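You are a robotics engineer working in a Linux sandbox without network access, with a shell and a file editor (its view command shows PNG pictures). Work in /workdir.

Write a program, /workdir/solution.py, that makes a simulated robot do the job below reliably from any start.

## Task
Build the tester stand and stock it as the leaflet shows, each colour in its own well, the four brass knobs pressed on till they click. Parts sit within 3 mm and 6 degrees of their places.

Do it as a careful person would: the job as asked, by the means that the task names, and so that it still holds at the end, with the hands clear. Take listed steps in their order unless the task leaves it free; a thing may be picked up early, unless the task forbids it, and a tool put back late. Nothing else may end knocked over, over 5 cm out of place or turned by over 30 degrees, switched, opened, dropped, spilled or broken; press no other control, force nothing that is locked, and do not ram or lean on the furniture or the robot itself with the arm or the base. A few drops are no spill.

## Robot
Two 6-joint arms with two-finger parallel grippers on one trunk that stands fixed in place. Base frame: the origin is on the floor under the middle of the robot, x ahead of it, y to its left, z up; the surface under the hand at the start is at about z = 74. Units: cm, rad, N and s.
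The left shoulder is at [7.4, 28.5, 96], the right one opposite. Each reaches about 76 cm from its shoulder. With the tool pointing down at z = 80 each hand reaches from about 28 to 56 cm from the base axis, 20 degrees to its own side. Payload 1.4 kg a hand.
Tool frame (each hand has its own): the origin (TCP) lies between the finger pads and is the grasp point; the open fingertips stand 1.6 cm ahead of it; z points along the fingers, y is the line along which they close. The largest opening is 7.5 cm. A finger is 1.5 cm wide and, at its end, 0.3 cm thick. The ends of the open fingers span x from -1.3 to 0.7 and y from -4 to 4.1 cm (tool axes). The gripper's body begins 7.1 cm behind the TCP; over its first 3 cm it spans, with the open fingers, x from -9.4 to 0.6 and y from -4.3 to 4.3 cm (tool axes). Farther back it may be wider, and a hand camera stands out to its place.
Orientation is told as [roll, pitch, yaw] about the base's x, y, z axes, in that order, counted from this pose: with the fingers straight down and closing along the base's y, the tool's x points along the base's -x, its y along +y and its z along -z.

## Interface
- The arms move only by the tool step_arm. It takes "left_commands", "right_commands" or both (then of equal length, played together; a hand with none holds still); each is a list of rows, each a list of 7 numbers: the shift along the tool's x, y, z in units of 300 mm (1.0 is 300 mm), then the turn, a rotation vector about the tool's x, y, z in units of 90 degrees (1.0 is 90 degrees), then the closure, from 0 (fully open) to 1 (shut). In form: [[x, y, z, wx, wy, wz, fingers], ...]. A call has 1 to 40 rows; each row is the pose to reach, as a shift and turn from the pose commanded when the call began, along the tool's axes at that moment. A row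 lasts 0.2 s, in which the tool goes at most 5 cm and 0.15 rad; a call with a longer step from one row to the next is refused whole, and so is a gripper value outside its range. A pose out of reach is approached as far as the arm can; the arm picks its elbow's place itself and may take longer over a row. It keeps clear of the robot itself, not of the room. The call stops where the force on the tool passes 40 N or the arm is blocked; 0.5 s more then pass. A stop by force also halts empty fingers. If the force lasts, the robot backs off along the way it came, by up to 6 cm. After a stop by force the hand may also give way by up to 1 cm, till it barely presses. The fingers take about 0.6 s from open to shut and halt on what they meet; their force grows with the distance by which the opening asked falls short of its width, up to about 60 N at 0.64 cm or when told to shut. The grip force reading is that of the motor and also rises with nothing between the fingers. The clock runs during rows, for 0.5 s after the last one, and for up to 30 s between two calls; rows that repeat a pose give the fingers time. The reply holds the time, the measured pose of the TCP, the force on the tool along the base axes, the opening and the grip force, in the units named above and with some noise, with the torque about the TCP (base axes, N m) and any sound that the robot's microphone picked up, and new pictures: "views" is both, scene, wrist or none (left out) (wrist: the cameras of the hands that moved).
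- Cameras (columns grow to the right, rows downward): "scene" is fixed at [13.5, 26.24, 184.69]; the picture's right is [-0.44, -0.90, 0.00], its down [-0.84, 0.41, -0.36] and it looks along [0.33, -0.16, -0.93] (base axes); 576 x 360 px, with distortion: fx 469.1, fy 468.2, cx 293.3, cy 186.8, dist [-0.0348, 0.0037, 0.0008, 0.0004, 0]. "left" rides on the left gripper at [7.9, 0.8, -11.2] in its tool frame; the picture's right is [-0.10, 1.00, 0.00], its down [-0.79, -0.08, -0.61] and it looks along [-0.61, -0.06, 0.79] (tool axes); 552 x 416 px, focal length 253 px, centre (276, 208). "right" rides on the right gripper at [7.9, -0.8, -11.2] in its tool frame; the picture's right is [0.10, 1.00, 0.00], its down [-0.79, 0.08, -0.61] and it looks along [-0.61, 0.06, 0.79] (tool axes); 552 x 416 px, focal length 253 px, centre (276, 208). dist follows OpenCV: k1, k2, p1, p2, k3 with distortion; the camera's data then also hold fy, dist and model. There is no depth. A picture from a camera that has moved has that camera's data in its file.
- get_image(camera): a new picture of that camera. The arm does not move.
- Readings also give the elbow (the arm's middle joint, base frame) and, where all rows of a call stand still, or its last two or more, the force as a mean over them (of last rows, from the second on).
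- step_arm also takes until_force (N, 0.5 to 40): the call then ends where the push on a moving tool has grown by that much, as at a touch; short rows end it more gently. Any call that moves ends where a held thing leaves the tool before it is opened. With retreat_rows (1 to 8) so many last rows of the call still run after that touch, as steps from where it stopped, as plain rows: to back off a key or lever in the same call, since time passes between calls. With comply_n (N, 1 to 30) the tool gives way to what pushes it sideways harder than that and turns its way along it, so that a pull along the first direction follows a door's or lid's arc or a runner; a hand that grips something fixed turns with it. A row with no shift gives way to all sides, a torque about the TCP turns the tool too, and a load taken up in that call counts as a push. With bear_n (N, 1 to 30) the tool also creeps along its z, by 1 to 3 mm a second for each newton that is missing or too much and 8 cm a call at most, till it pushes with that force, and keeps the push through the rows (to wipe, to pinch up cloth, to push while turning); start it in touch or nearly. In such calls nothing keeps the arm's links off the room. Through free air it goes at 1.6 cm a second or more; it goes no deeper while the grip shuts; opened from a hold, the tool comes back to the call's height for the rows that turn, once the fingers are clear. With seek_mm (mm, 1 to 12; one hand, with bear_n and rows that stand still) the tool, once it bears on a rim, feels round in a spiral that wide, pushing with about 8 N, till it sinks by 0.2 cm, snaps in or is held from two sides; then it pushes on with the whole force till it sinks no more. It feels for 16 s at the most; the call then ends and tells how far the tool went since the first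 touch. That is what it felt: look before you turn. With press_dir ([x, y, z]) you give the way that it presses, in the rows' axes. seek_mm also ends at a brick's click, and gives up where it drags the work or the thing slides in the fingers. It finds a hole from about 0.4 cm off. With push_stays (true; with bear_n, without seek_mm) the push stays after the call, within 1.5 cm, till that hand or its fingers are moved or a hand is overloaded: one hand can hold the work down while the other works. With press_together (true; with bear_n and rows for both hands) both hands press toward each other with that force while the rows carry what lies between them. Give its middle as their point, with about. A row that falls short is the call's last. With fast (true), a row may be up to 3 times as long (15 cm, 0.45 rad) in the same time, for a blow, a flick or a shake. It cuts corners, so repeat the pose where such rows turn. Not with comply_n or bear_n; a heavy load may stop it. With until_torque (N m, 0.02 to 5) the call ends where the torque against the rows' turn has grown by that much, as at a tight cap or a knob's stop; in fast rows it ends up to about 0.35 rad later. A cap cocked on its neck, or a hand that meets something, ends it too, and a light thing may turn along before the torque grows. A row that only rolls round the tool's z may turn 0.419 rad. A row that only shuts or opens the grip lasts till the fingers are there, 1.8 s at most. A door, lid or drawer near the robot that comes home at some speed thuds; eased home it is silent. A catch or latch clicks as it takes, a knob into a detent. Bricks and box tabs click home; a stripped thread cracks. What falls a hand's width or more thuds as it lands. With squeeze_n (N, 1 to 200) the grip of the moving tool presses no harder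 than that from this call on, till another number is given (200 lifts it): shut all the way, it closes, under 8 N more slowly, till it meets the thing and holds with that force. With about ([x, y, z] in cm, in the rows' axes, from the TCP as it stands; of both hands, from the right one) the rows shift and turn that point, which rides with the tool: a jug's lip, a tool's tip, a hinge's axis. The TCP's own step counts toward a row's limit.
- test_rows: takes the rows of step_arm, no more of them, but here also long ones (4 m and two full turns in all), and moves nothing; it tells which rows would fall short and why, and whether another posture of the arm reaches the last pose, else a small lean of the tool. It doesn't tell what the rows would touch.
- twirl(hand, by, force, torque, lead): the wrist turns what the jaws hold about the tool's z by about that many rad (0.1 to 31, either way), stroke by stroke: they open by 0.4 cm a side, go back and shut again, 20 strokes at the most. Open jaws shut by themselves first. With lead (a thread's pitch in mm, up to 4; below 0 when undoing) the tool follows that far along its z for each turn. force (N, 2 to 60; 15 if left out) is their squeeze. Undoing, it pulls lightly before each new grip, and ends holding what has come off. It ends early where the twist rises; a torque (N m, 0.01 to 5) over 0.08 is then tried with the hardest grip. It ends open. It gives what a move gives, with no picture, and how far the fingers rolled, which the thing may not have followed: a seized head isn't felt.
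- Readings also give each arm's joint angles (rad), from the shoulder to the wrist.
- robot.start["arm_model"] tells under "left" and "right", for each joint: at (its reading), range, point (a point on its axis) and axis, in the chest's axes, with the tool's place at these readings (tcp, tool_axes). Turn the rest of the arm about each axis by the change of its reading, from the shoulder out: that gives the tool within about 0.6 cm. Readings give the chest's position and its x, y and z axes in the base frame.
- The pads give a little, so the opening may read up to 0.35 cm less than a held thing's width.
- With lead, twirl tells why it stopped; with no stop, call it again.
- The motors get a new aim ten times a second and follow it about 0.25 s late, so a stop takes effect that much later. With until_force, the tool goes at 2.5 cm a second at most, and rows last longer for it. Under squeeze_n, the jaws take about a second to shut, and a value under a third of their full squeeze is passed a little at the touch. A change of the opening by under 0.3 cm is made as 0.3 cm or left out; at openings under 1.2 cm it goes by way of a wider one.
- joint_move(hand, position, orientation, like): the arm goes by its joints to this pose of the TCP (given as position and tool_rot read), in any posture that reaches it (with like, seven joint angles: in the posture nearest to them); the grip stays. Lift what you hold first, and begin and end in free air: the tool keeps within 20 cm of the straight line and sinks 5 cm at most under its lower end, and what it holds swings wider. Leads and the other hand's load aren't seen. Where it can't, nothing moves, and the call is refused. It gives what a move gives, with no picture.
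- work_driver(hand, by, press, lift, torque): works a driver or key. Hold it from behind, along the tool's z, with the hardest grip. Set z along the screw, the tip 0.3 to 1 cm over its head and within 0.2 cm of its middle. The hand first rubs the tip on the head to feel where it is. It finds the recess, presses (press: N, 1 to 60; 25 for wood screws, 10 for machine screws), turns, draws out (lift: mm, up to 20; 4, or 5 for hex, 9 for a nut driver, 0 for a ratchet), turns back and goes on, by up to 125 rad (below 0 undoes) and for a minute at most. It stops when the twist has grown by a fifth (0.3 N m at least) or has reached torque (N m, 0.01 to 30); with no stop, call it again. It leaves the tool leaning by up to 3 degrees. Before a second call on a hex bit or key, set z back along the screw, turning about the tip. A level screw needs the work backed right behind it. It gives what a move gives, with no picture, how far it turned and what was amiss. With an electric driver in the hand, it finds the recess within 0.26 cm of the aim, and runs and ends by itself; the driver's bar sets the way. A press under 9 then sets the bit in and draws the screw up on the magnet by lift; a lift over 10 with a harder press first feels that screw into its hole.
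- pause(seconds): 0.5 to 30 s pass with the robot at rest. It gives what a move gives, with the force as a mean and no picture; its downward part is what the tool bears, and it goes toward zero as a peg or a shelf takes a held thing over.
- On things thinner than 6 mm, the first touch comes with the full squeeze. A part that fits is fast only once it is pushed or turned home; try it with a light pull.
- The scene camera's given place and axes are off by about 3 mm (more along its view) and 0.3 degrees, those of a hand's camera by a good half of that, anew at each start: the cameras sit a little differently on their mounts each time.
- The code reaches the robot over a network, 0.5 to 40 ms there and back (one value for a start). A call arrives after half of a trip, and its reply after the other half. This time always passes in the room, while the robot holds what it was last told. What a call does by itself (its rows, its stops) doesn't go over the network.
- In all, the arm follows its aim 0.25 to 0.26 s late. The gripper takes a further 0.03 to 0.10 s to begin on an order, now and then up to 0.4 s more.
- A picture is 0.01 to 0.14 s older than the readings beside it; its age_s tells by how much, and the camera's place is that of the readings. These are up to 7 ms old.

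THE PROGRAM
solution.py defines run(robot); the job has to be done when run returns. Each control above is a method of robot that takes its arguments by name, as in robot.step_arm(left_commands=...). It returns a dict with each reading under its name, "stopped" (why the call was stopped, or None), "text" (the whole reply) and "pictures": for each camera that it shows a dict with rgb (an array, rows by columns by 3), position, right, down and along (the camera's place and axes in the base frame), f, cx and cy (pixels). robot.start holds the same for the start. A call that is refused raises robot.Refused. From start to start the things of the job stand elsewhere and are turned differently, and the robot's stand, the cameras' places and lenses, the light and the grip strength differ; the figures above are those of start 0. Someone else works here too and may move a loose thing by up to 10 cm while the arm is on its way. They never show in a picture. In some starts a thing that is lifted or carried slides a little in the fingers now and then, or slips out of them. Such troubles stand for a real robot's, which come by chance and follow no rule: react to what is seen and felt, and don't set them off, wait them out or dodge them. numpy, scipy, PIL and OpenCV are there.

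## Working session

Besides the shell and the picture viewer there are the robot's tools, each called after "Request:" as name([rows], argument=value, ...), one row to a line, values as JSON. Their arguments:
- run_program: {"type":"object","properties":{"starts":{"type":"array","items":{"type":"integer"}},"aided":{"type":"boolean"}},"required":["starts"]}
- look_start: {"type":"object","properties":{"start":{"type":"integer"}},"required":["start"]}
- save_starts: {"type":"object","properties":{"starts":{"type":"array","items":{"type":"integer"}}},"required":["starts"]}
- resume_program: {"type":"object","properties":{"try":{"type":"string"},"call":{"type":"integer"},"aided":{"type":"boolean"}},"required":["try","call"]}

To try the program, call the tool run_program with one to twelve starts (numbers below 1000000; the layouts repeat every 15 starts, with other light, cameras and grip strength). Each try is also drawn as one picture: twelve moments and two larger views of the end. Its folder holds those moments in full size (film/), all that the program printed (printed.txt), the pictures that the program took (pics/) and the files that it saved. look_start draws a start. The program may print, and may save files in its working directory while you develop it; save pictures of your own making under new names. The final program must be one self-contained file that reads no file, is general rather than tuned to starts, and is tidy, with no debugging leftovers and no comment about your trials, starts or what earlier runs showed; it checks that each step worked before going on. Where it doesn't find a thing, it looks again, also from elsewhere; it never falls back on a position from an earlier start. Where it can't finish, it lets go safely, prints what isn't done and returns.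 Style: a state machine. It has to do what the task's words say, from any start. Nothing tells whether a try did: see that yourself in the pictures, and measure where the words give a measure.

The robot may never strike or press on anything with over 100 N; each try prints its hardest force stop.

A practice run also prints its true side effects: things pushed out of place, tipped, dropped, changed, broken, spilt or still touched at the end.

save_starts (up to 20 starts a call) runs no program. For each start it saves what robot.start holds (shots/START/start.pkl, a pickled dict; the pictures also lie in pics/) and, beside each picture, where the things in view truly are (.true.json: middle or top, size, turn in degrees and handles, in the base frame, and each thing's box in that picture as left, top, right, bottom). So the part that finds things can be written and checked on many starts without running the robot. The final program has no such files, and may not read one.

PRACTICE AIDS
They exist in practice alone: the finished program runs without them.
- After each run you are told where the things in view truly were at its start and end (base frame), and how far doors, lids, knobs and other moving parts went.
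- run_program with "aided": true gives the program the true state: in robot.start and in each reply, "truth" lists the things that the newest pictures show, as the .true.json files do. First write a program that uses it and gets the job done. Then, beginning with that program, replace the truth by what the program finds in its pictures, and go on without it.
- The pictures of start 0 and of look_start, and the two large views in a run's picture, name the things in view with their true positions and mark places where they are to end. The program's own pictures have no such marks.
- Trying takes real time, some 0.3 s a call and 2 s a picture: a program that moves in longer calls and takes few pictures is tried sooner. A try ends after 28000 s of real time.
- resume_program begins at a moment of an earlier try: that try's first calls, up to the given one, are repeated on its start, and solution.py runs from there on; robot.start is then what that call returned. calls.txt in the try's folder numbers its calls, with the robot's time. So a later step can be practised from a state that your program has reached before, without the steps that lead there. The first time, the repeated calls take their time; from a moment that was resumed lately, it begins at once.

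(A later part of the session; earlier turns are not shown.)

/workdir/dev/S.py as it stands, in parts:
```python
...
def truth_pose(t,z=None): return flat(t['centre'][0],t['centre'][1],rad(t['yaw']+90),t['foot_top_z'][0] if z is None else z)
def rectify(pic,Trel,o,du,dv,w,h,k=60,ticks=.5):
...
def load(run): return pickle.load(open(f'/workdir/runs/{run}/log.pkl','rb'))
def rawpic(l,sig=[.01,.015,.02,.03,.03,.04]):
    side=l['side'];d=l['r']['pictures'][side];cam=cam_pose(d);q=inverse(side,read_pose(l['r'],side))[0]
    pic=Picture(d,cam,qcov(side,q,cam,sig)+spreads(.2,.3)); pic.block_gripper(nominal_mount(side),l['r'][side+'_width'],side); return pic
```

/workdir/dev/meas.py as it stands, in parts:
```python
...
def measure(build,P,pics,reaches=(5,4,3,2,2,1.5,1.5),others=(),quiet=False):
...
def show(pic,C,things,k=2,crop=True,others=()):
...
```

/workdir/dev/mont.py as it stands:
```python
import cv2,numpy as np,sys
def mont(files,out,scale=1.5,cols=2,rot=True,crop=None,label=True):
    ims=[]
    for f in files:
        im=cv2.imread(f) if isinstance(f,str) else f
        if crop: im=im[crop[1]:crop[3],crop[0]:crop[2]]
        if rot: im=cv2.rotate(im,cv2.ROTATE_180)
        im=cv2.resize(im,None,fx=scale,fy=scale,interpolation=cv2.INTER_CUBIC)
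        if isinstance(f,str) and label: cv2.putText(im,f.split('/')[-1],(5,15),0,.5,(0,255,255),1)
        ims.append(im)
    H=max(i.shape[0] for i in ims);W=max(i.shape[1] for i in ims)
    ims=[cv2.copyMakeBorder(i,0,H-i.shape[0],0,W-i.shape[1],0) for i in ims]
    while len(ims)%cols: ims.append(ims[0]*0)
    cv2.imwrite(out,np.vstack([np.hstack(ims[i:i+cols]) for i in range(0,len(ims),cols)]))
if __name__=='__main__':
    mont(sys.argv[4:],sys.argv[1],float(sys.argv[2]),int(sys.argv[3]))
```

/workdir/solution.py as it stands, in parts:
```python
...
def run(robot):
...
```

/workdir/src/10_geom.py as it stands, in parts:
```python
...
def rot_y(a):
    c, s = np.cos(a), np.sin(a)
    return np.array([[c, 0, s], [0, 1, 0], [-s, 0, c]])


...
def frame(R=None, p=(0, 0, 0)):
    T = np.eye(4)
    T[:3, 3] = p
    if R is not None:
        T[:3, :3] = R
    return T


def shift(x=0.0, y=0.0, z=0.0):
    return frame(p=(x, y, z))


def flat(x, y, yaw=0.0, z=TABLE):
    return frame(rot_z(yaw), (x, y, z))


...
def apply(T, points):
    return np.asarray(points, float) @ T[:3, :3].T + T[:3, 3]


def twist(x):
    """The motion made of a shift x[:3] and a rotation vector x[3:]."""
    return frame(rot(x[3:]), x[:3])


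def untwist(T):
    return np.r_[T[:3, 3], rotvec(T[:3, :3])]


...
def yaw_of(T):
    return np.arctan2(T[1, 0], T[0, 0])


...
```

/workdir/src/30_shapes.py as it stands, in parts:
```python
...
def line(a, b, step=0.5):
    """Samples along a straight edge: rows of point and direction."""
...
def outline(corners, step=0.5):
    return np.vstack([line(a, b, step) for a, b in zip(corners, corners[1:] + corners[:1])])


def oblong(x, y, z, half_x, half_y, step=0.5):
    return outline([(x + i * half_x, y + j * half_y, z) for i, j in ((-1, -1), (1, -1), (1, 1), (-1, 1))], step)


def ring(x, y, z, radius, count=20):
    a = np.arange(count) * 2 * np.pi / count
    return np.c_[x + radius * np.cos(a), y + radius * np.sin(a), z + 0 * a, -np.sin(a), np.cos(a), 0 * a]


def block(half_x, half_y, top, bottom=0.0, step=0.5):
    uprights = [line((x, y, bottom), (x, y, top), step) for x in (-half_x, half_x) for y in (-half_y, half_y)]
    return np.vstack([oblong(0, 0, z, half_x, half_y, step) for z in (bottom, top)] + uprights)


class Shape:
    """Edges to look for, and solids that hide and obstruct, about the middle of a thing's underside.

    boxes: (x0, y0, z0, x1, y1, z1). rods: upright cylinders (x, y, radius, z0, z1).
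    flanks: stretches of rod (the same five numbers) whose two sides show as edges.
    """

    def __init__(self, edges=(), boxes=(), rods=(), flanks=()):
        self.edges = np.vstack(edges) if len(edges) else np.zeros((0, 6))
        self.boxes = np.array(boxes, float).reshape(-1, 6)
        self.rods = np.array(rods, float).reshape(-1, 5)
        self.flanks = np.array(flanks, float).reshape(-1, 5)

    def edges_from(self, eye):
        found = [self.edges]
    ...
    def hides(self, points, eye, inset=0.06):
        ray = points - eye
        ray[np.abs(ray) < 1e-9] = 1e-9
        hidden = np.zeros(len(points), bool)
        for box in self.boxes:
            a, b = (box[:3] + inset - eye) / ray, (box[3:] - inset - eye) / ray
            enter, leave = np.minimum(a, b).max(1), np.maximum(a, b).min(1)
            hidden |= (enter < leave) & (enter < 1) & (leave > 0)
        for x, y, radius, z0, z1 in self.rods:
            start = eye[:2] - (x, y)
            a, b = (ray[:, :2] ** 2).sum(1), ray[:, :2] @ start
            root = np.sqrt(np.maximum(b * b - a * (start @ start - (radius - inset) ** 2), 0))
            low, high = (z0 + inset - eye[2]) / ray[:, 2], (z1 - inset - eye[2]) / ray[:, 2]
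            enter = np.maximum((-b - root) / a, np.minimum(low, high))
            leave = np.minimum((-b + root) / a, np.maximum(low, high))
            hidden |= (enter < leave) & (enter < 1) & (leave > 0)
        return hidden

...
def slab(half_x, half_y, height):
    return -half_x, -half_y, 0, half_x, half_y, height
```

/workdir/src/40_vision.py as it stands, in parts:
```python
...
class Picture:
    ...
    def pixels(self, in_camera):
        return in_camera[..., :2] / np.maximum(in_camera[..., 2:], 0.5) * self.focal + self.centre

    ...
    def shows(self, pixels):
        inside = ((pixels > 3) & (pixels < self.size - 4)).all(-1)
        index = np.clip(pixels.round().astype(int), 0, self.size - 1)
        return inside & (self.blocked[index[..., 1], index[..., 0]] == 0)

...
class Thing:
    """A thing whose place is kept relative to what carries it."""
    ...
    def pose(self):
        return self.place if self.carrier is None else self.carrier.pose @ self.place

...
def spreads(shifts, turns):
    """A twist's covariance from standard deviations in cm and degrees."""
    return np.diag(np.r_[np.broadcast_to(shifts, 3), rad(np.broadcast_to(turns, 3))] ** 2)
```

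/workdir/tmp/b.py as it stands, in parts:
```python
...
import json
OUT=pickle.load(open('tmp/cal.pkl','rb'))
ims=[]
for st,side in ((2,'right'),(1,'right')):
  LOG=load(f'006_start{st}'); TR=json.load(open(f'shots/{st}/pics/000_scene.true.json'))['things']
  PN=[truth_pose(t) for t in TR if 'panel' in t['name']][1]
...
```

View /workdir/tmp/a.png

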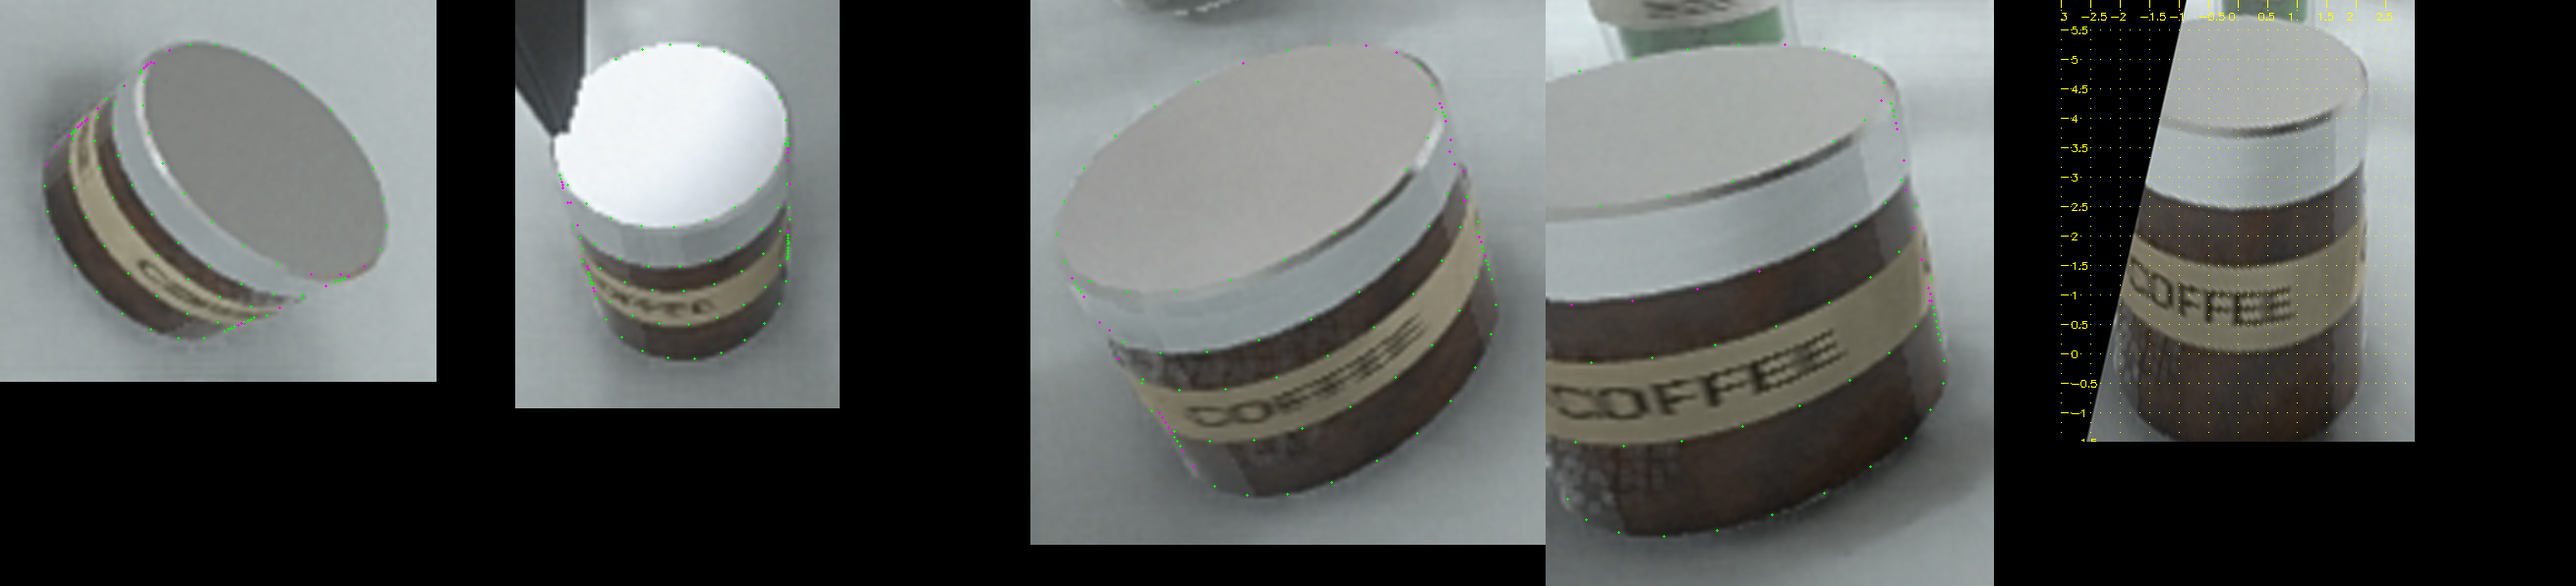

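```bash
cd /workdir && cat > tmp/m6.py <<'E'
exec(open('dev/S.py').read()); exec(open('dev/meas.py').read())
LOG=load('005_start0'); CAM=pickle.load(open('tmp/cams5.pkl','rb'))
B=Thing('b',BASE,flat(49.2,1,rad(-6)))
def panel(lo=4.6,hi=9.0,sx=0,p0=-3,p1=2.4,pr=.3,ph=2.2):
    side=lambda y:outline([(-5.5,y,0),(5.5,y,0),(5.5,y,hi),(sx,y,hi),(sx,y,lo),(-5.5,y,lo)])
    return Shape([side(.6),side(-.6)]+[line((x,-.6,z),(x,.6,z),.3) for x,z in((-5.5,0),(5.5,hi),(sx,hi),(sx,lo),(-5.5,lo))],[(-5.5,-.6,0,5.5,.6,lo),(sx,-.6,0,5.5,.6,hi)],[(p0,0,pr,lo,lo+ph),(p1,0,pr,hi,hi+ph)],[(p0,0,pr,lo+.1,lo+ph-.3),(p1,0,pr,hi+.1,hi+ph-.3)])
BOARD=Shape([block(.2,8,12.5)],[slab(.2,8,12.5)])
R=flat(71.5,20.8,rad(32)); print(inv(R)@flat(74.4,16.1,rad(32)),apply(inv(R),(64.7,28.6,74)))
rack0=[Thing('p',panel(),flat(71.5,20.8,rad(32),74.6)),Thing('p',panel(),flat(74.4,16.1,rad(32),74.6)),Thing('n',BOARD,flat(64.7,28.6,rad(32),74.4))]
SH=Thing('s',Shape([block(2.8,14.5,1.4)],[slab(2.8,14.5,1.4)]),flat(52,38.5,0))
C={}
ref=untwist(inv(rawpic(LOG[43]).pose)@CAM[43][0])
for k in (29,31,33,35,37,39,41,43,76):
    pic=rawpic(LOG[k]); pic.pose=pic.pose@twist(ref); pic.covariance*=.3; f=Fit(pic,[B,SH]+rack0,spreads(0,0)).run(4000); print(k,round(f.share,2),f.count,f.x[:6]); C[k]=f.camera
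pickle.dump(C,open('tmp/camsL.pkl','wb'))
ims=[rectify(rawpic(LOG[k]),inv(C[k])@R,(0,5,2),(0,-1,0),(1,0,0),17,9,30,2) for k in (33,41)]+[rectify(rawpic(LOG[k]),inv(C[k])@SH.pose,(0,0,1.4),(0,-1,0),(1,0,0),16,4,32,1) for k in (43,31)]
mont(ims,'tmp/a.png',1,2,rot=False)
E
python3 tmp/m6.py
```

```text
[[ 1.   -0.    0.   -0.03]
 [-0.    1.    0.   -5.52]
 [ 0.    0.    1.    0.  ]
 [ 0.    0.    0.    1.  ]] [-1.63 10.22  0.  ]
29 0.83 255 [-0.14 -0.17  0.01 -0.    0.    0.01]
31 0.76 582 [ 0.42  0.03 -0.07  0.01 -0.01 -0.  ]
33 0.6 487 [ 0.27 -0.15  0.06  0.   -0.    0.  ]
35 0.59 457 [ 0.03 -0.19 -0.08  0.01  0.01  0.01]
37 0.6 404 [ 0.12 -0.23 -0.01  0.01  0.    0.01]
39 0.56 443 [-0.3  -0.08 -0.41  0.01  0.02  0.  ]
41 0.73 735 [-0.28 -0.35  0.1  -0.   -0.   -0.01]
43 0.79 764 [-0.    0.04 -0.01  0.    0.   -0.  ]
76 0.92 198 [-0.22 -0.27 -0.37 -0.01  0.01 -0.02]
```

View /workdir/tmp/a.png

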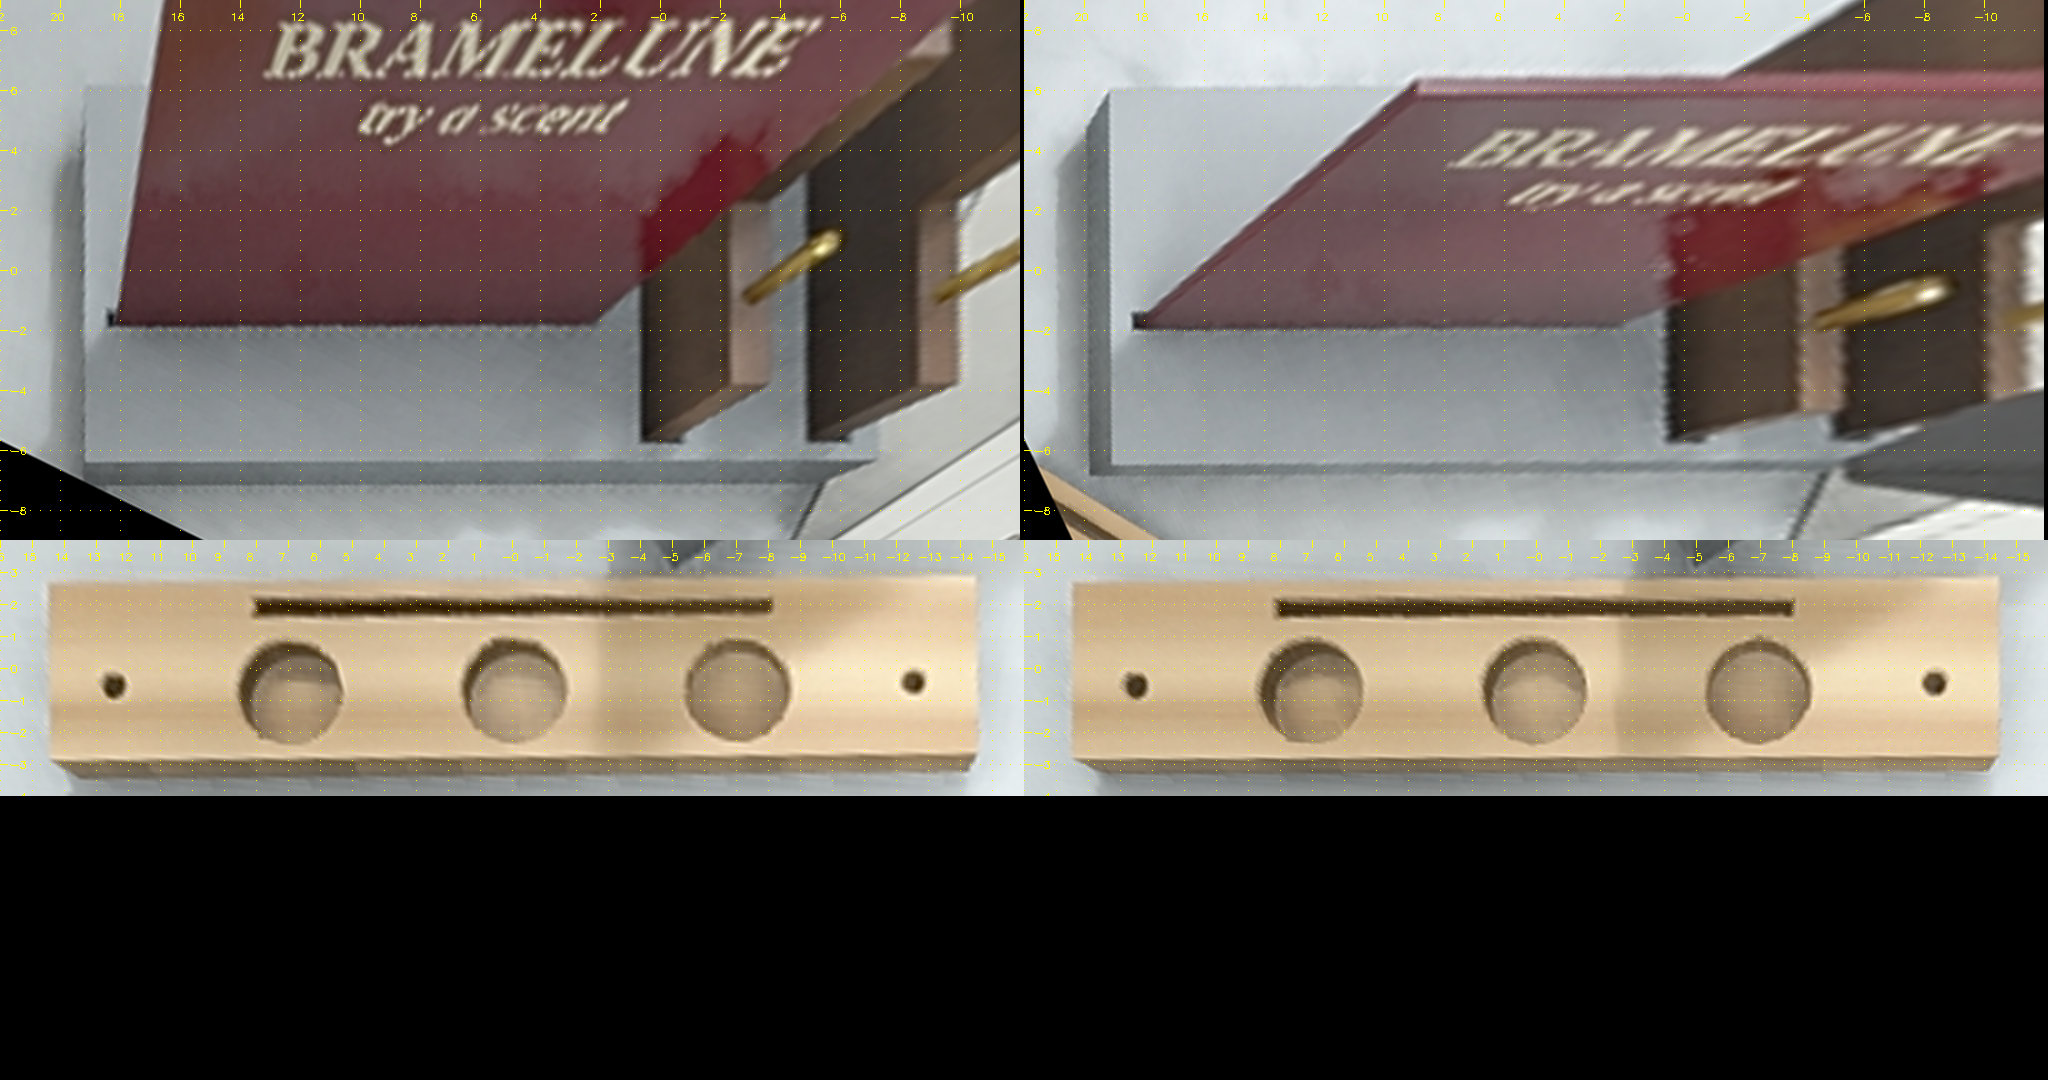

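```bash
cd /workdir && cat > tmp/m7.py <<'E'
exec(open('dev/S.py').read()); exec(open('dev/meas.py').read())
LOG=load('005_start0'); C=pickle.load(open('tmp/camsL.pkl','rb'))
B=Thing('b',BASE,flat(49.2,1,rad(-6)))
def panel(lo=4.6,hi=9.0,sx=0,p0=-3,p1=2.4,pr=.3,ph=2.2):
    side=lambda y:outline([(-5.5,y,0),(5.5,y,0),(5.5,y,hi),(sx,y,hi),(sx,y,lo),(-5.5,y,lo)])
    return Shape([side(.6),side(-.6),ring(p0,0,lo,pr,10),ring(p1,0,hi,pr,10)]+[line((x,-.6,z),(x,.6,z),.3) for x,z in((-5.5,0),(5.5,hi),(sx,hi),(sx,lo),(-5.5,lo))],[(-5.5,-.6,0,5.5,.6,lo),(sx,-.6,0,5.5,.6,hi)],[(p0,0,pr,lo,lo+ph),(p1,0,pr,hi,hi+ph)],[(p0,0,pr,lo+.1,lo+ph-.3),(p1,0,pr,hi+.1,hi+ph-.3)])
BOARD=Shape([block(.2,8,12.5)],[slab(.2,8,12.5)])
def P5(k): p=rawpic(LOG[k]); p.pose=C[k]; p.covariance=spreads(.3,.5); return p
ks=[29,31,33,35,37,39,41,43]; pics=[P5(k) for k in ks]
def build(**p):
    g=type('G',(),p); R=flat(g.x,g.y,g.yaw)
    pn=panel(g.lo,g.hi,g.sx,g.p0,g.p1,g.pr)
    sh=Shape([block(2.8,14.5,1.4),oblong(g.slx,0,1.37,g.slw,g.sll)]+[ring(g.hx,y,1.36,g.hr,10) for y in(-12.5,12.5)]+[ring(g.wx,y,1.35,g.wr,20) for y in(-7,0,7)],[slab(2.8,14.5,1.4)])
    return [B,Thing('s',sh,flat(g.shx,g.shy,g.shyaw)),Thing('p',pn,R@shift(0,0,.6)),Thing('p',pn,R@shift(0,-g.pp,.6)),Thing('n',BOARD,R@shift(g.bx,g.by,.4)@frame(rot_y(g.lean))),Thing('r',Shape([block(g.rx,g.ry,g.rh)],[slab(g.rx,g.ry,g.rh)]),R@shift(g.cx,g.cy))]
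P=dict(x=(71.5,.1),y=(20.8,.1),yaw=(rad(32),.01),lo=(4.6,.3),hi=(9,.3),sx=(0,.3),p0=(-3,.3),p1=(2.4,.3),pr=(.3,.1),slx=(1.9,.2),slw=(.28,.1),sll=(8.1,.1),hx=(-.5,.2),hr=(.38,.1),wx=(-.7,.2),wr=(1.65,.1),shx=(52,.1),shy=(38.5,.1),shyaw=(0,.01),pp=(5.5,.05),bx=(-1.6,.1),by=(10.2,.1),lean=(0,.02),rx=(6.2,.3),ry=(13.2,.3),rh=(2,.3),cx=(0,.3),cy=(5.9,.3))
r,cams=measure(build,P,pics,(6,5,4,3,3,2,2,1.5,1.5))
ims=[cv2.rotate(show(pics[i],cams[i],build(**r)[2:],3),cv2.ROTATE_180) for i in (3,5)]
R=flat(r['x'],r['y'],r['yaw'],74.6)
ims+=[rectify(pics[i],inv(cams[i])@R@shift(0,-5.5),(x,0,z),(1,0,0),(0,0,1),3,2.5,100,.5) for i,x,z in((5,-3,5.5),(5,2.5,10))]
mont(ims,'tmp/a.png',1,2,rot=False)
E
python3 tmp/m7.py
```

```text
x=71.695±0.021 y=20.584±0.017 yaw=0.561±0.001 lo=4.493±0.021 hi=8.918±0.017 sx=0.000±0.300 p0=-2.857±0.006 p1=2.302±0.010 pr=0.288±0.003 slx=1.897±0.006 slw=0.248±0.006 sll=8.093±0.021 hx=-0.502±0.011 hr=0.344±0.008 wx=-0.719±0.008 wr=1.627±0.005 shx=52.120±0.020 shy=38.468±0.011 shyaw=0.004±0.001 pp=5.516±0.010 bx=-1.557±0.019 by=10.319±0.016 lean=0.006±0.002 rx=6.325±0.010 ry=13.267±0.015 rh=1.948±0.011 cx=0.008±0.017 cy=6.093±0.022
share [0.97 0.93 0.92 0.92 0.87 0.85 0.91 0.95]
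```

View /workdir/tmp/a.png

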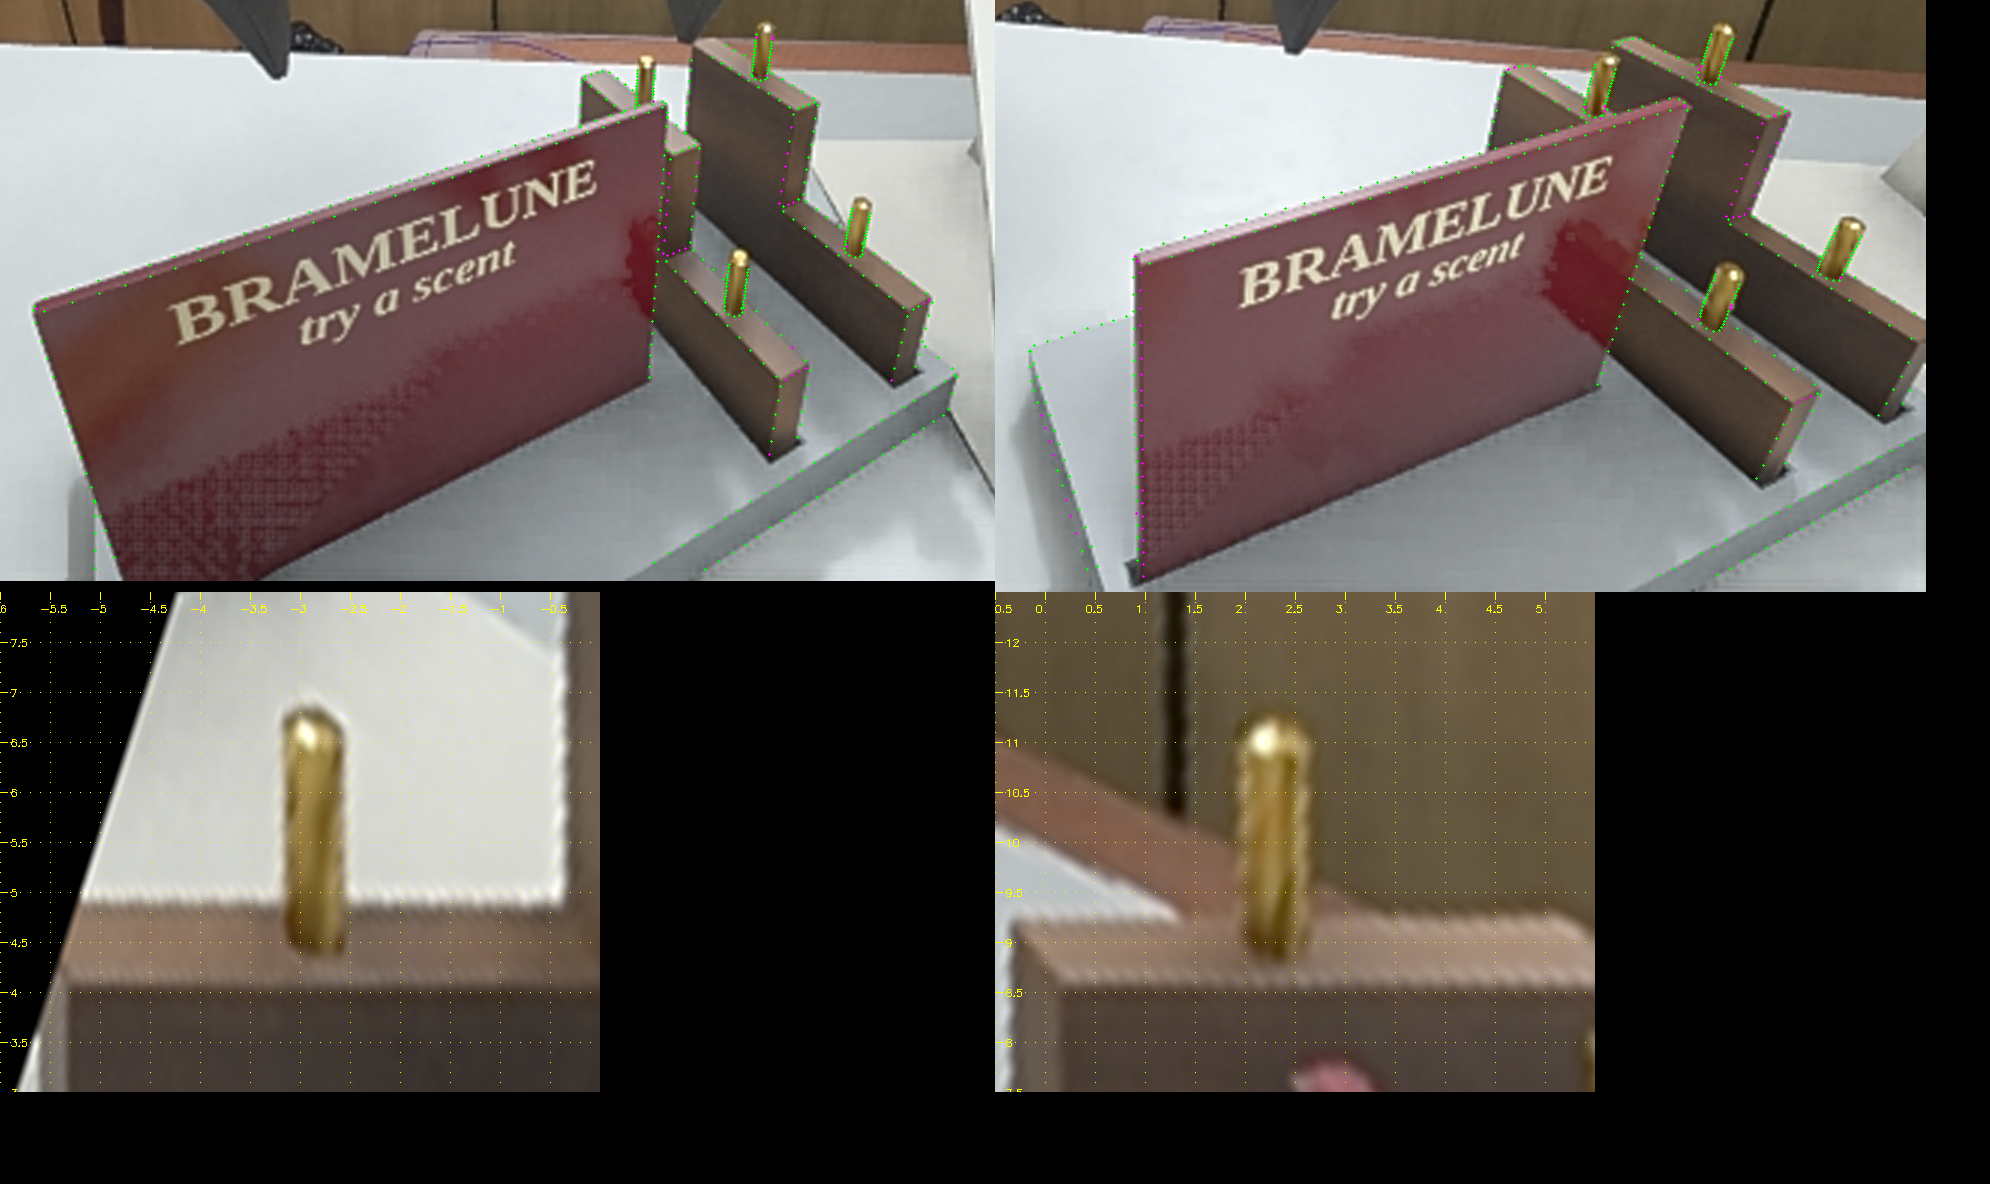

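```bash
cd /workdir && sed -i 's/sx=(0,.3)/sx=(-.13,.3)/; s/lo=(4.6,.3),hi=(9,.3)/lo=(4.57,.3),hi=(8.93,.3)/' tmp/m7.py && python3 tmp/m7.py && cat > tmp/m8.py <<'E'
exec(open('dev/S.py').read()); exec(open('dev/meas.py').read())
import json
src=open('tmp/m7.py').read(); exec(src[src.index('def panel'):src.index('def P5')])
OUT=pickle.load(open('tmp/cal.pkl','rb'))
for st in (0,1,2):
  LOG=load(f'006_start{st}'); TR=json.load(open(f'shots/{st}/pics/000_scene.true.json'))['things']
  PN=[truth_pose(t,74) for t in TR if 'panel' in t['name']]; PN.sort(key=lambda T:-T[1,3]); pics=[]
  for r in OUT[st]:
    if r['tag']!='pose' or r['share']<.9: continue
    pic=rawpic(LOG[r['k']]); pic.pose=r['true']; pic.covariance=spreads(.1,.2); T=inv(r['true'])@PN[-1]; px=pic.pixels(apply(T,[(x,-.6,z) for x in(-5.5,0,5.5) for z in(1,5,11)]))
    if pic.shows(px).mean()>.6: pics.append(pic); B=Thing('b',BASE,r['B'])
  def build(**p):
    g=type('G',(),p); R=flat(g.x,g.y,g.yaw); pn=panel(g.lo,g.hi,g.sx,g.p0,g.p1,g.pr)
    return [B,Thing('p',pn,R@shift(0,0,.6)),Thing('p',pn,R@shift(0,-g.pp,.6)),Thing('n',BOARD,R@shift(g.bx,g.by,.4)@frame(rot_y(g.lean))),Thing('r',Shape([block(g.rx,g.ry,g.rh)],[slab(g.rx,g.ry,g.rh)]),R@shift(g.cx,g.cy))]
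  P=dict(x=(PN[0][0,3],.1),y=(PN[0][1,3],.1),yaw=(yaw_of(PN[0]),.01),lo=(4.57,.3),hi=(8.93,.3),sx=(-.13,.3),p0=(-2.86,.3),p1=(2.3,.3),pr=(.3,.1),pp=(5.5,.05),bx=(-1.6,.1),by=(10.2,.1),lean=(0,.02),rx=(6.3,.3),ry=(13.2,.3),rh=(1.97,.3),cx=(0,.3),cy=(6.1,.3))
  print(st,len(pics),len(PN)); r,cams=measure(build,P,pics[:14],(4,3,2,2,1.5,1.5))
E
python3 tmp/m8.py
```

```text
x=71.692±0.020 y=20.616±0.017 yaw=0.561±0.001 lo=4.537±0.020 hi=8.969±0.017 sx=-0.160±0.009 p0=-2.904±0.007 p1=2.228±0.011 pr=0.287±0.003 slx=1.897±0.007 slw=0.248±0.006 sll=8.094±0.021 hx=-0.503±0.011 hr=0.344±0.008 wx=-0.720±0.008 wr=1.627±0.005 shx=52.117±0.020 shy=38.459±0.011 shyaw=0.004±0.001 pp=5.496±0.010 bx=-1.559±0.019 by=10.279±0.016 lean=0.004±0.002 rx=6.336±0.010 ry=13.260±0.015 rh=1.943±0.011 cx=0.011±0.016 cy=6.064±0.022
share [0.98 0.92 0.93 0.96 0.95 0.9  0.91 0.95]
0 20 2
x=67.834±0.014 y=29.872±0.011 yaw=0.266±0.001 lo=4.518±0.009 hi=8.907±0.010 sx=-0.053±0.015 p0=-2.885±0.013 p1=2.277±0.017 pr=0.287±0.003 pp=5.530±0.005 bx=-1.492±0.049 by=10.280±0.017 lean=-0.002±0.006 rx=6.307±0.013 ry=13.277±0.043 rh=1.920±0.007 cx=-0.018±0.019 cy=6.028±0.044
share [0.95 0.96 0.95 0.95 0.92 0.92 0.93 0.96 0.91 0.95 0.89 0.93 0.96 0.92]
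1 9 2
x=62.309±0.016 y=21.429±0.020 yaw=-0.199±0.001 lo=4.529±0.013 hi=8.941±0.011 sx=-0.127±0.010 p0=-2.834±0.009 p1=2.263±0.009 pr=0.275±0.003 pp=5.512±0.011 bx=-1.470±0.032 by=10.283±0.061 lean=-0.002±0.003 rx=6.281±0.010 ry=13.216±0.039 rh=1.905±0.009 cx=0.026±0.015 cy=6.013±0.045
share [0.92 0.93 0.84 0.92 0.92 0.94 0.87 0.88 0.91]
2 10 2
x=63.892±0.017 y=29.558±0.014 yaw=0.195±0.001 lo=4.524±0.013 hi=8.896±0.012 sx=-0.058±0.017 p0=-2.842±0.016 p1=2.240±0.018 pr=0.278±0.004 pp=5.520±0.007 bx=-1.510±0.059 by=10.202±0.024 lean=0.001±0.007 rx=6.323±0.013 ry=13.247±0.063 rh=1.907±0.009 cx=0.024±0.022 cy=6.005±0.065
share [0.85 0.92 0.93 0.88 0.88 0.94 0.92 0.94 0.88 0.89]
```

```bash
cd /workdir && python3 dev/mont.py tmp/a.png 0.7 5 $(for i in 0 1 2 3 4 5 6 7 8 9 10 11 12 13 14; do echo shots/$i/pics/000_left.png; done)
```

```text
(no output)
```

View /workdir/tmp/a.png

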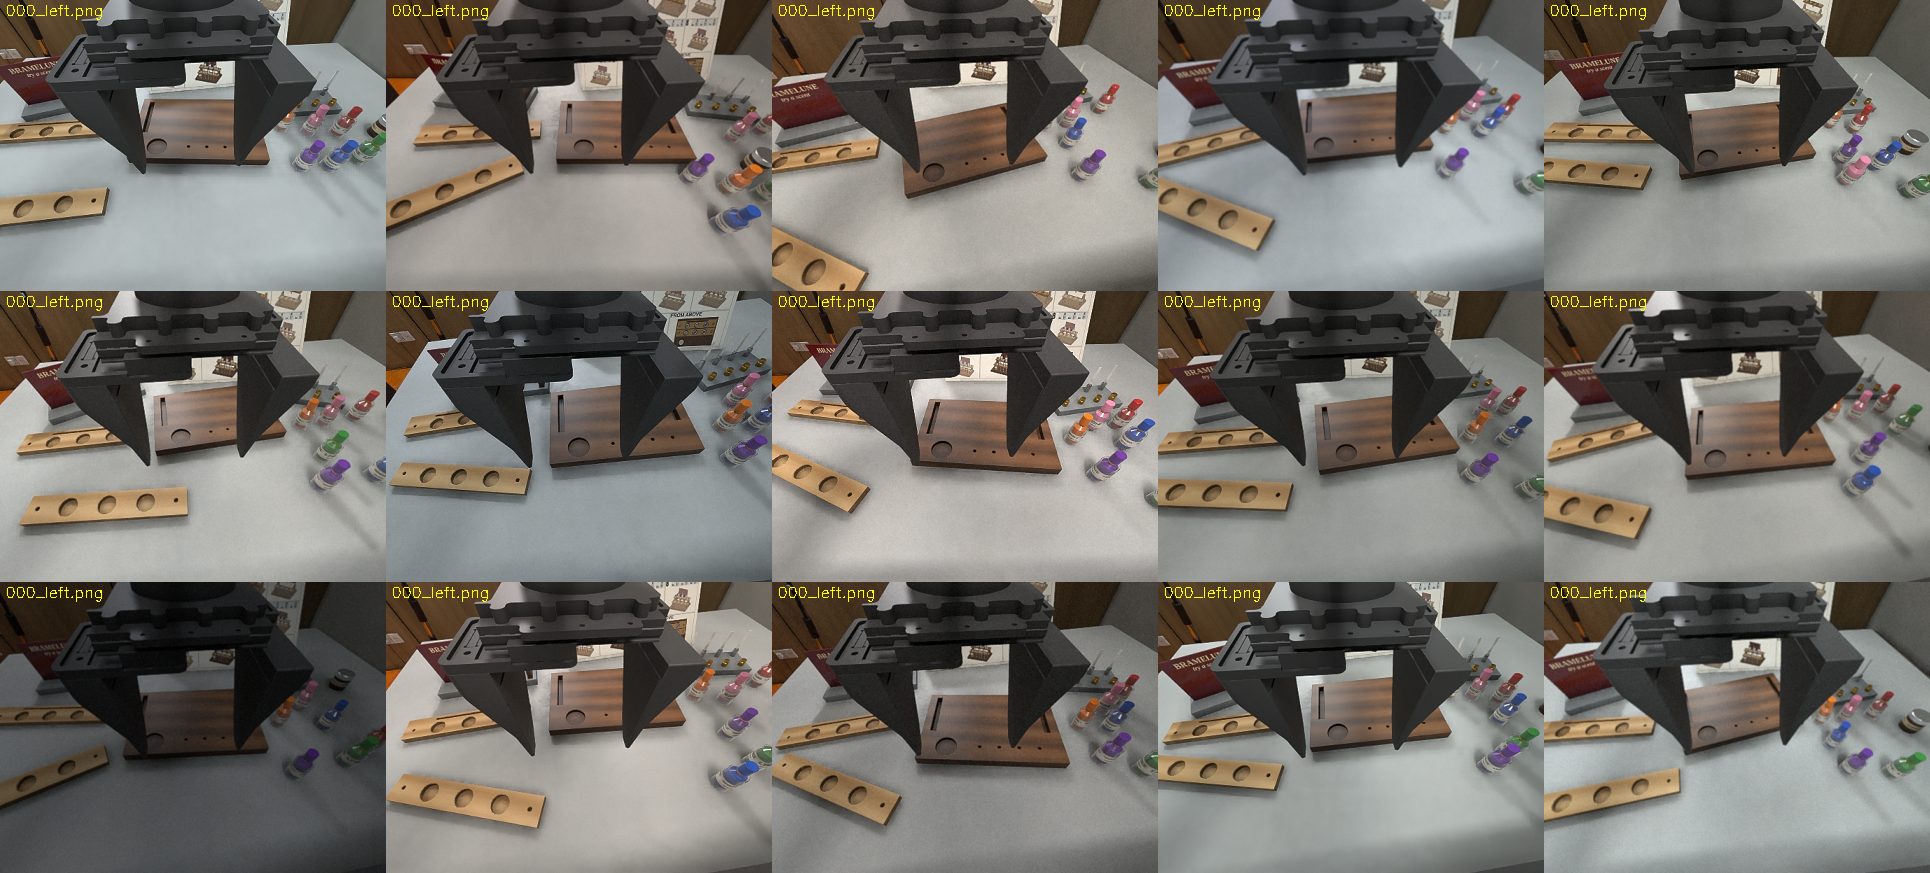

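```bash
cd /workdir && cat > src/32_parts.py <<'E'


def wells(x, ys, z, radius, count=20):
    return [ring(x, y, z - 0.04, radius, count) for y in ys]


def stepped_panel():
    profile = [(-5.5, 0), (5.5, 0), (5.5, HIGH_STEP), (-0.1, HIGH_STEP), (-0.1, LOW_STEP), (-5.5, LOW_STEP)]
    edges = [outline([(x, y, z) for x, z in profile]) for y in (-0.6, 0.6)]
    edges += [line((x, -0.6, z), (x, 0.6, z), 0.3) for x, z in profile]
    pins = ((LOW_PIN_X, LOW_STEP), (HIGH_PIN_X, HIGH_STEP))
    edges += [ring(x, 0, z, 0.29, 10) for x, z in pins]
    return Shape(edges, [slab(5.5, 0.6, LOW_STEP), (-0.1, -0.6, 0, 5.5, 0.6, HIGH_STEP)],
                 [(x, 0, 0.3, z, z + PIN) for x, z in pins], [(x, 0, 0.29, z + 0.1, z + PIN - 0.3) for x, z in pins])


BASE_TOP, SHELF_TOP, RACK_TOP, TRAY_TOP = 2.4, 1.4, 2.0, 1.8
SLOT_X, SIDE_YS, WELL_YS = 3.0, (12.5, -12.5), (7.0, 0.0, -7.0)
FRONT_ROW_X, JAR_Y, HOLDER_YS = -6.6, 9.0, (2.0, -2.0, -6.0, -10.0)
LOW_STEP, HIGH_STEP, LOW_PIN_X, HIGH_PIN_X, PIN = 4.6, 9.0, -2.85, 2.25, 2.2
UPPER_HOLE_X, UPPER_WELL_X, BOARD_SLOT_X = -0.5, -0.72, 1.9
POCKET_YS, TRAY_YS = (-6.05, -11.55), (6.75, 2.25, -2.25, -6.75)
PANEL_DEPTH, BOARD_DEPTH, WELL_DEPTH, JAR_DEPTH, PEG = 1.5, 1.0, 0.7, 0.8, 1.2

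BASE = Shape([block(9.8, 15.0, BASE_TOP, 0.3)] + wells(FRONT_ROW_X, [JAR_Y], BASE_TOP, 2.19, 24)
             + [oblong(SLOT_X, y, BASE_TOP - 0.03, 5.57, 0.67) for y in SIDE_YS]
             + wells(FRONT_ROW_X, HOLDER_YS, BASE_TOP, 0.31, 8), [slab(9.8, 15.0, BASE_TOP)])
PANEL = stepped_panel()
PLAIN_SHELF = Shape([block(2.5, 14.5, SHELF_TOP)] + wells(0, SIDE_YS, SHELF_TOP, 0.35, 10) + wells(0, WELL_YS, SHELF_TOP, 1.63),
                    [slab(2.5, 14.5, SHELF_TOP)])
SLOTTED_SHELF = Shape([block(2.8, 14.5, SHELF_TOP), oblong(BOARD_SLOT_X, 0, SHELF_TOP - 0.03, 0.25, 8.08)]
                      + wells(UPPER_HOLE_X, SIDE_YS, SHELF_TOP, 0.35, 10) + wells(UPPER_WELL_X, WELL_YS, SHELF_TOP, 1.63),
                      [slab(2.8, 14.5, SHELF_TOP)])
BOARD = Shape([block(0.2, 8.0, 12.5)], [slab(0.2, 8.0, 12.5)])
RACK = Shape([block(6.3, 13.25, RACK_TOP)] + [oblong(0, y, RACK_TOP - 0.03, 5.6, 0.7) for y in POCKET_YS], [slab(6.3, 13.25, RACK_TOP)])
TRAY = Shape([block(4.2, 9.0, TRAY_TOP)], [slab(4.2, 9.0, TRAY_TOP)])
KNOB = Shape([ring(0, 0, 0, 0.675, 16), ring(0, 0, 1.74, 0.59, 16)], rods=[(0, 0, 0.68, 0, 1.75)],
             flanks=[(0, 0, 0.675, 0.1, 1.0), (0, 0, 0.66, 1.3, 1.6)])
HOLDER = Shape([ring(0, 0, PEG, 0.59, 16), ring(0, 0, 3.4, 0.59, 16)] + [line((0, y, 3.8), (0, y, 8.4), 0.3) for y in (-0.36, 0.36)],
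               [(-0.07, -0.35, 3.4, 0.07, 0.35, 8.4)], [(0, 0, 0.6, PEG, 3.4), (0, 0, 0.28, 0, PEG)],
               [(0, 0, 0.59, PEG + 0.1, 3.3), (0, 0, 0.27, 0.3, PEG - 0.1)])
TESTER = Shape([ring(0, 0, 8.2, 0.845, 16), ring(0, 0, 6.33, 0.845, 16), ring(0, 0, 3.81, 1.535, 24), ring(0, 0, 1.98, 1.535, 24),
                ring(0, 0, 0.98, 1.28)], rods=[(0, 0, 0.85, 5.5, 8.2), (0, 0, 1.3, 1.0, 5.3), (0, 0, 1.54, 1.98, 3.81)],
               flanks=[(0, 0, 0.845, 6.5, 8.0), (0, 0, 1.28, 4.0, 4.9), (0, 0, 1.535, 2.1, 3.7), (0, 0, 1.28, 1.1, 1.7)],
               glass=[(0, 0, 1.54, 0, 5.9)])
JAR = Shape([ring(0, 0, z, r, 24) for z, r in ((4.95, 2.04), (3.7, 2.07), (2.9, 2.1), (1.66, 2.1), (0.1, 2.05))],
            rods=[(0, 0, 2.08, 0, 5.0)], flanks=[(0, 0, 2.06, 0.4, 1.6), (0, 0, 2.07, 4.0, 4.7)])
E
python3 - <<'E'
import re
p='/workdir/src/30_shapes.py'; s=open(p).read()
s=s.replace('''    flanks: stretches of rod (the same five numbers) whose two sides show as edges.
''','''    flanks: stretches of rod (the same five numbers) whose two sides show as edges. glass: rods that hide nothing.
''').replace("rods=(), flanks=()):","rods=(), flanks=(), glass=()):").replace('''        self.flanks = np.array(flanks, float).reshape(-1, 5)
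''','''        self.flanks = np.array(flanks, float).reshape(-1, 5)
        self.all_rods = np.vstack([self.rods, np.reshape(glass, (-1, 5))])
''').replace('''        for x, y, radius, z0, z1 in self.rods:
            gap =''','''        for x, y, radius, z0, z1 in self.all_rods:
            gap =''')
open(p,'w').write(s)
E
cat > tmp/r1.py <<'E'
exec(open('dev/S.py').read())
import json
for st in range(15):
    T={}
    for cam in('scene','left','right'):
        for t in json.load(open(f'shots/{st}/pics/000_{cam}.true.json'))['things']: T[(t['name'],tuple(t['centre']))]=t
    g=lambda n:[truth_pose(t) for t in T.values() if t['name']==n]
    b=g('tester stand base')[0]; n=g('name board'); s=g('slotted shelf')[0]; p=g('plain shelf')[0]
    S=SHOULDER['left']
    def pl(T): v=apply(inv(T),S); return '%.1f/%.1f'%(-v[0],-v[1])
    f=lambda T:'(%.0f,%.0f,%.0f)'%(T[0,3],T[1,3],np.degrees(yaw_of(T)))
    print(st,'base',f(b),'upper',pl(b@shift(5.75)),'slot',pl(b@shift(7.65)),'| board',*[f(x)+' '+pl(x) for x in n],'| slotted',f(s),pl(s),'plain',f(p),pl(p),'| holders',[f(x) for x in g('blotter holder')][::3])
E
python3 tmp/r1.py
```

```text
0 base (49,1,-6) upper 51.7/-24.3 slot 53.6/-24.3 | board (63,39,15) 57.9/-5.8 | slotted (52,38,0) 46.0/8.5 plain (32,34,2) 26.1/3.5 | holders ['(59,-22,-1)', '(58,-35,-1)']
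1 base (50,-10,0) upper 49.6/-39.6 slot 51.5/-39.6 | board (63,32,-12) 55.5/13.4 | slotted (49,24,4) 42.8/-8.5 plain (34,26,27) 22.8/-16.0 | holders ['(62,-33,-10)', '(60,-46,-10)']
2 base (46,1,7) upper 42.1/-33.8 slot 44.0/-33.8 | board (60,39,11) 55.3/-1.4 | slotted (49,37,0) 43.0/6.6 plain (28,34,-28) 17.9/14.0 | holders ['(61,-22,3)', '(62,-35,3)']
3 base (51,-8,-2) upper 51.6/-36.0 slot 53.5/-36.0 | board (64,27,10) 56.6/-12.7 | slotted (51,27,10) 43.4/-10.7 plain (34,26,-27) 27.4/8.9 | holders ['(59,-32,2)', '(59,-46,2)']
4 base (49,-3,7) upper 44.1/-37.8 slot 46.0/-37.8 | board (66,34,19) 58.0/-16.3 | slotted (51,31,-4) 45.1/3.8 plain (40,32,-9) 33.2/7.4 | holders ['(62,-27,4)', '(63,-41,4)']
5 base (53,-4,4) upper 49.9/-36.7 slot 51.8/-36.7 | board (63,33,23) 53.9/-19.7 | slotted (49,29,1) 43.1/-2.2 plain (32,19,-3) 26.1/-9.4 | holders ['(63,-26,-20)', '(58,-38,-20)']
6 base (45,-3,-1) upper 45.7/-32.1 slot 47.6/-32.1 | board (63,30,-1) 56.6/1.3 | slotted (52,34,3) 45.9/1.6 plain (36,31,-10) 29.2/6.4 | holders ['(58,-27,11)', '(61,-40,11)']
7 base (46,1,-5) upper 48.4/-25.8 slot 50.3/-25.8 | board (68,39,-3) 60.9/12.2 | slotted (54,38,-10) 46.1/15.9 plain (36,38,-23) 24.8/19.2 | holders ['(58,-20,9)', '(61,-34,9)']
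8 base (47,-8,3) upper 44.7/-40.2 slot 46.6/-40.2 | board (61,30,13) 53.9/-12.4 | slotted (48,28,-1) 42.3/-1.4 plain (34,26,-9) 28.7/0.7 | holders ['(62,-29,5)', '(63,-43,5)']
9 base (46,-4,-3) upper 47.0/-32.1 slot 48.9/-32.1 | board (64,33,1) 57.8/2.1 | slotted (52,28,10) 44.6/-9.7 plain (34,32,-20) 26.1/11.7 | holders ['(62,-28,-12)', '(59,-42,-12)']
10 base (48,-4,-6) upper 50.7/-29.3 slot 52.6/-29.3 | board (71,30,2) 64.6/-2.2 | slotted (56,32,-8) 49.1/8.7 plain (37,30,18) 29.5/-9.6 | holders ['(60,-24,6)', '(61,-38,6)']
11 base (51,-8,-4) upper 53.7/-34.8 slot 55.6/-34.8 | board (65,28,3) 58.5/-4.9 | slotted (50,27,3) 43.4/-5.7 plain (31,23,-17) 25.8/1.0 | holders ['(63,-33,-7)', '(61,-47,-7)']
12 base (45,-3,-10) upper 50.0/-25.9 slot 51.9/-25.9 | board (67,32,4) 61.4/-1.9 | slotted (50,32,4) 44.3/-1.4 plain (36,30,-26) 26.7/12.8 | holders ['(62,-27,-14)', '(58,-40,-14)']
13 base (48,-10,-2) upper 49.4/-38.1 slot 51.3/-38.1 | board (61,28,21) 51.0/-21.2 | slotted (49,24,0) 43.1/-5.5 plain (38,26,-13) 31.6/3.2 | holders ['(63,-32,-9)', '(61,-45,-9)']
14 base (52,2,12) upper 44.7/-37.3 slot 46.6/-37.3 | board (62,40,22) 55.6/-12.0 | slotted (49,37,-1) 42.6/7.8 plain (32,29,7) 25.4/-3.9 | holders ['(57,-22,8)', '(59,-36,8)']
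```

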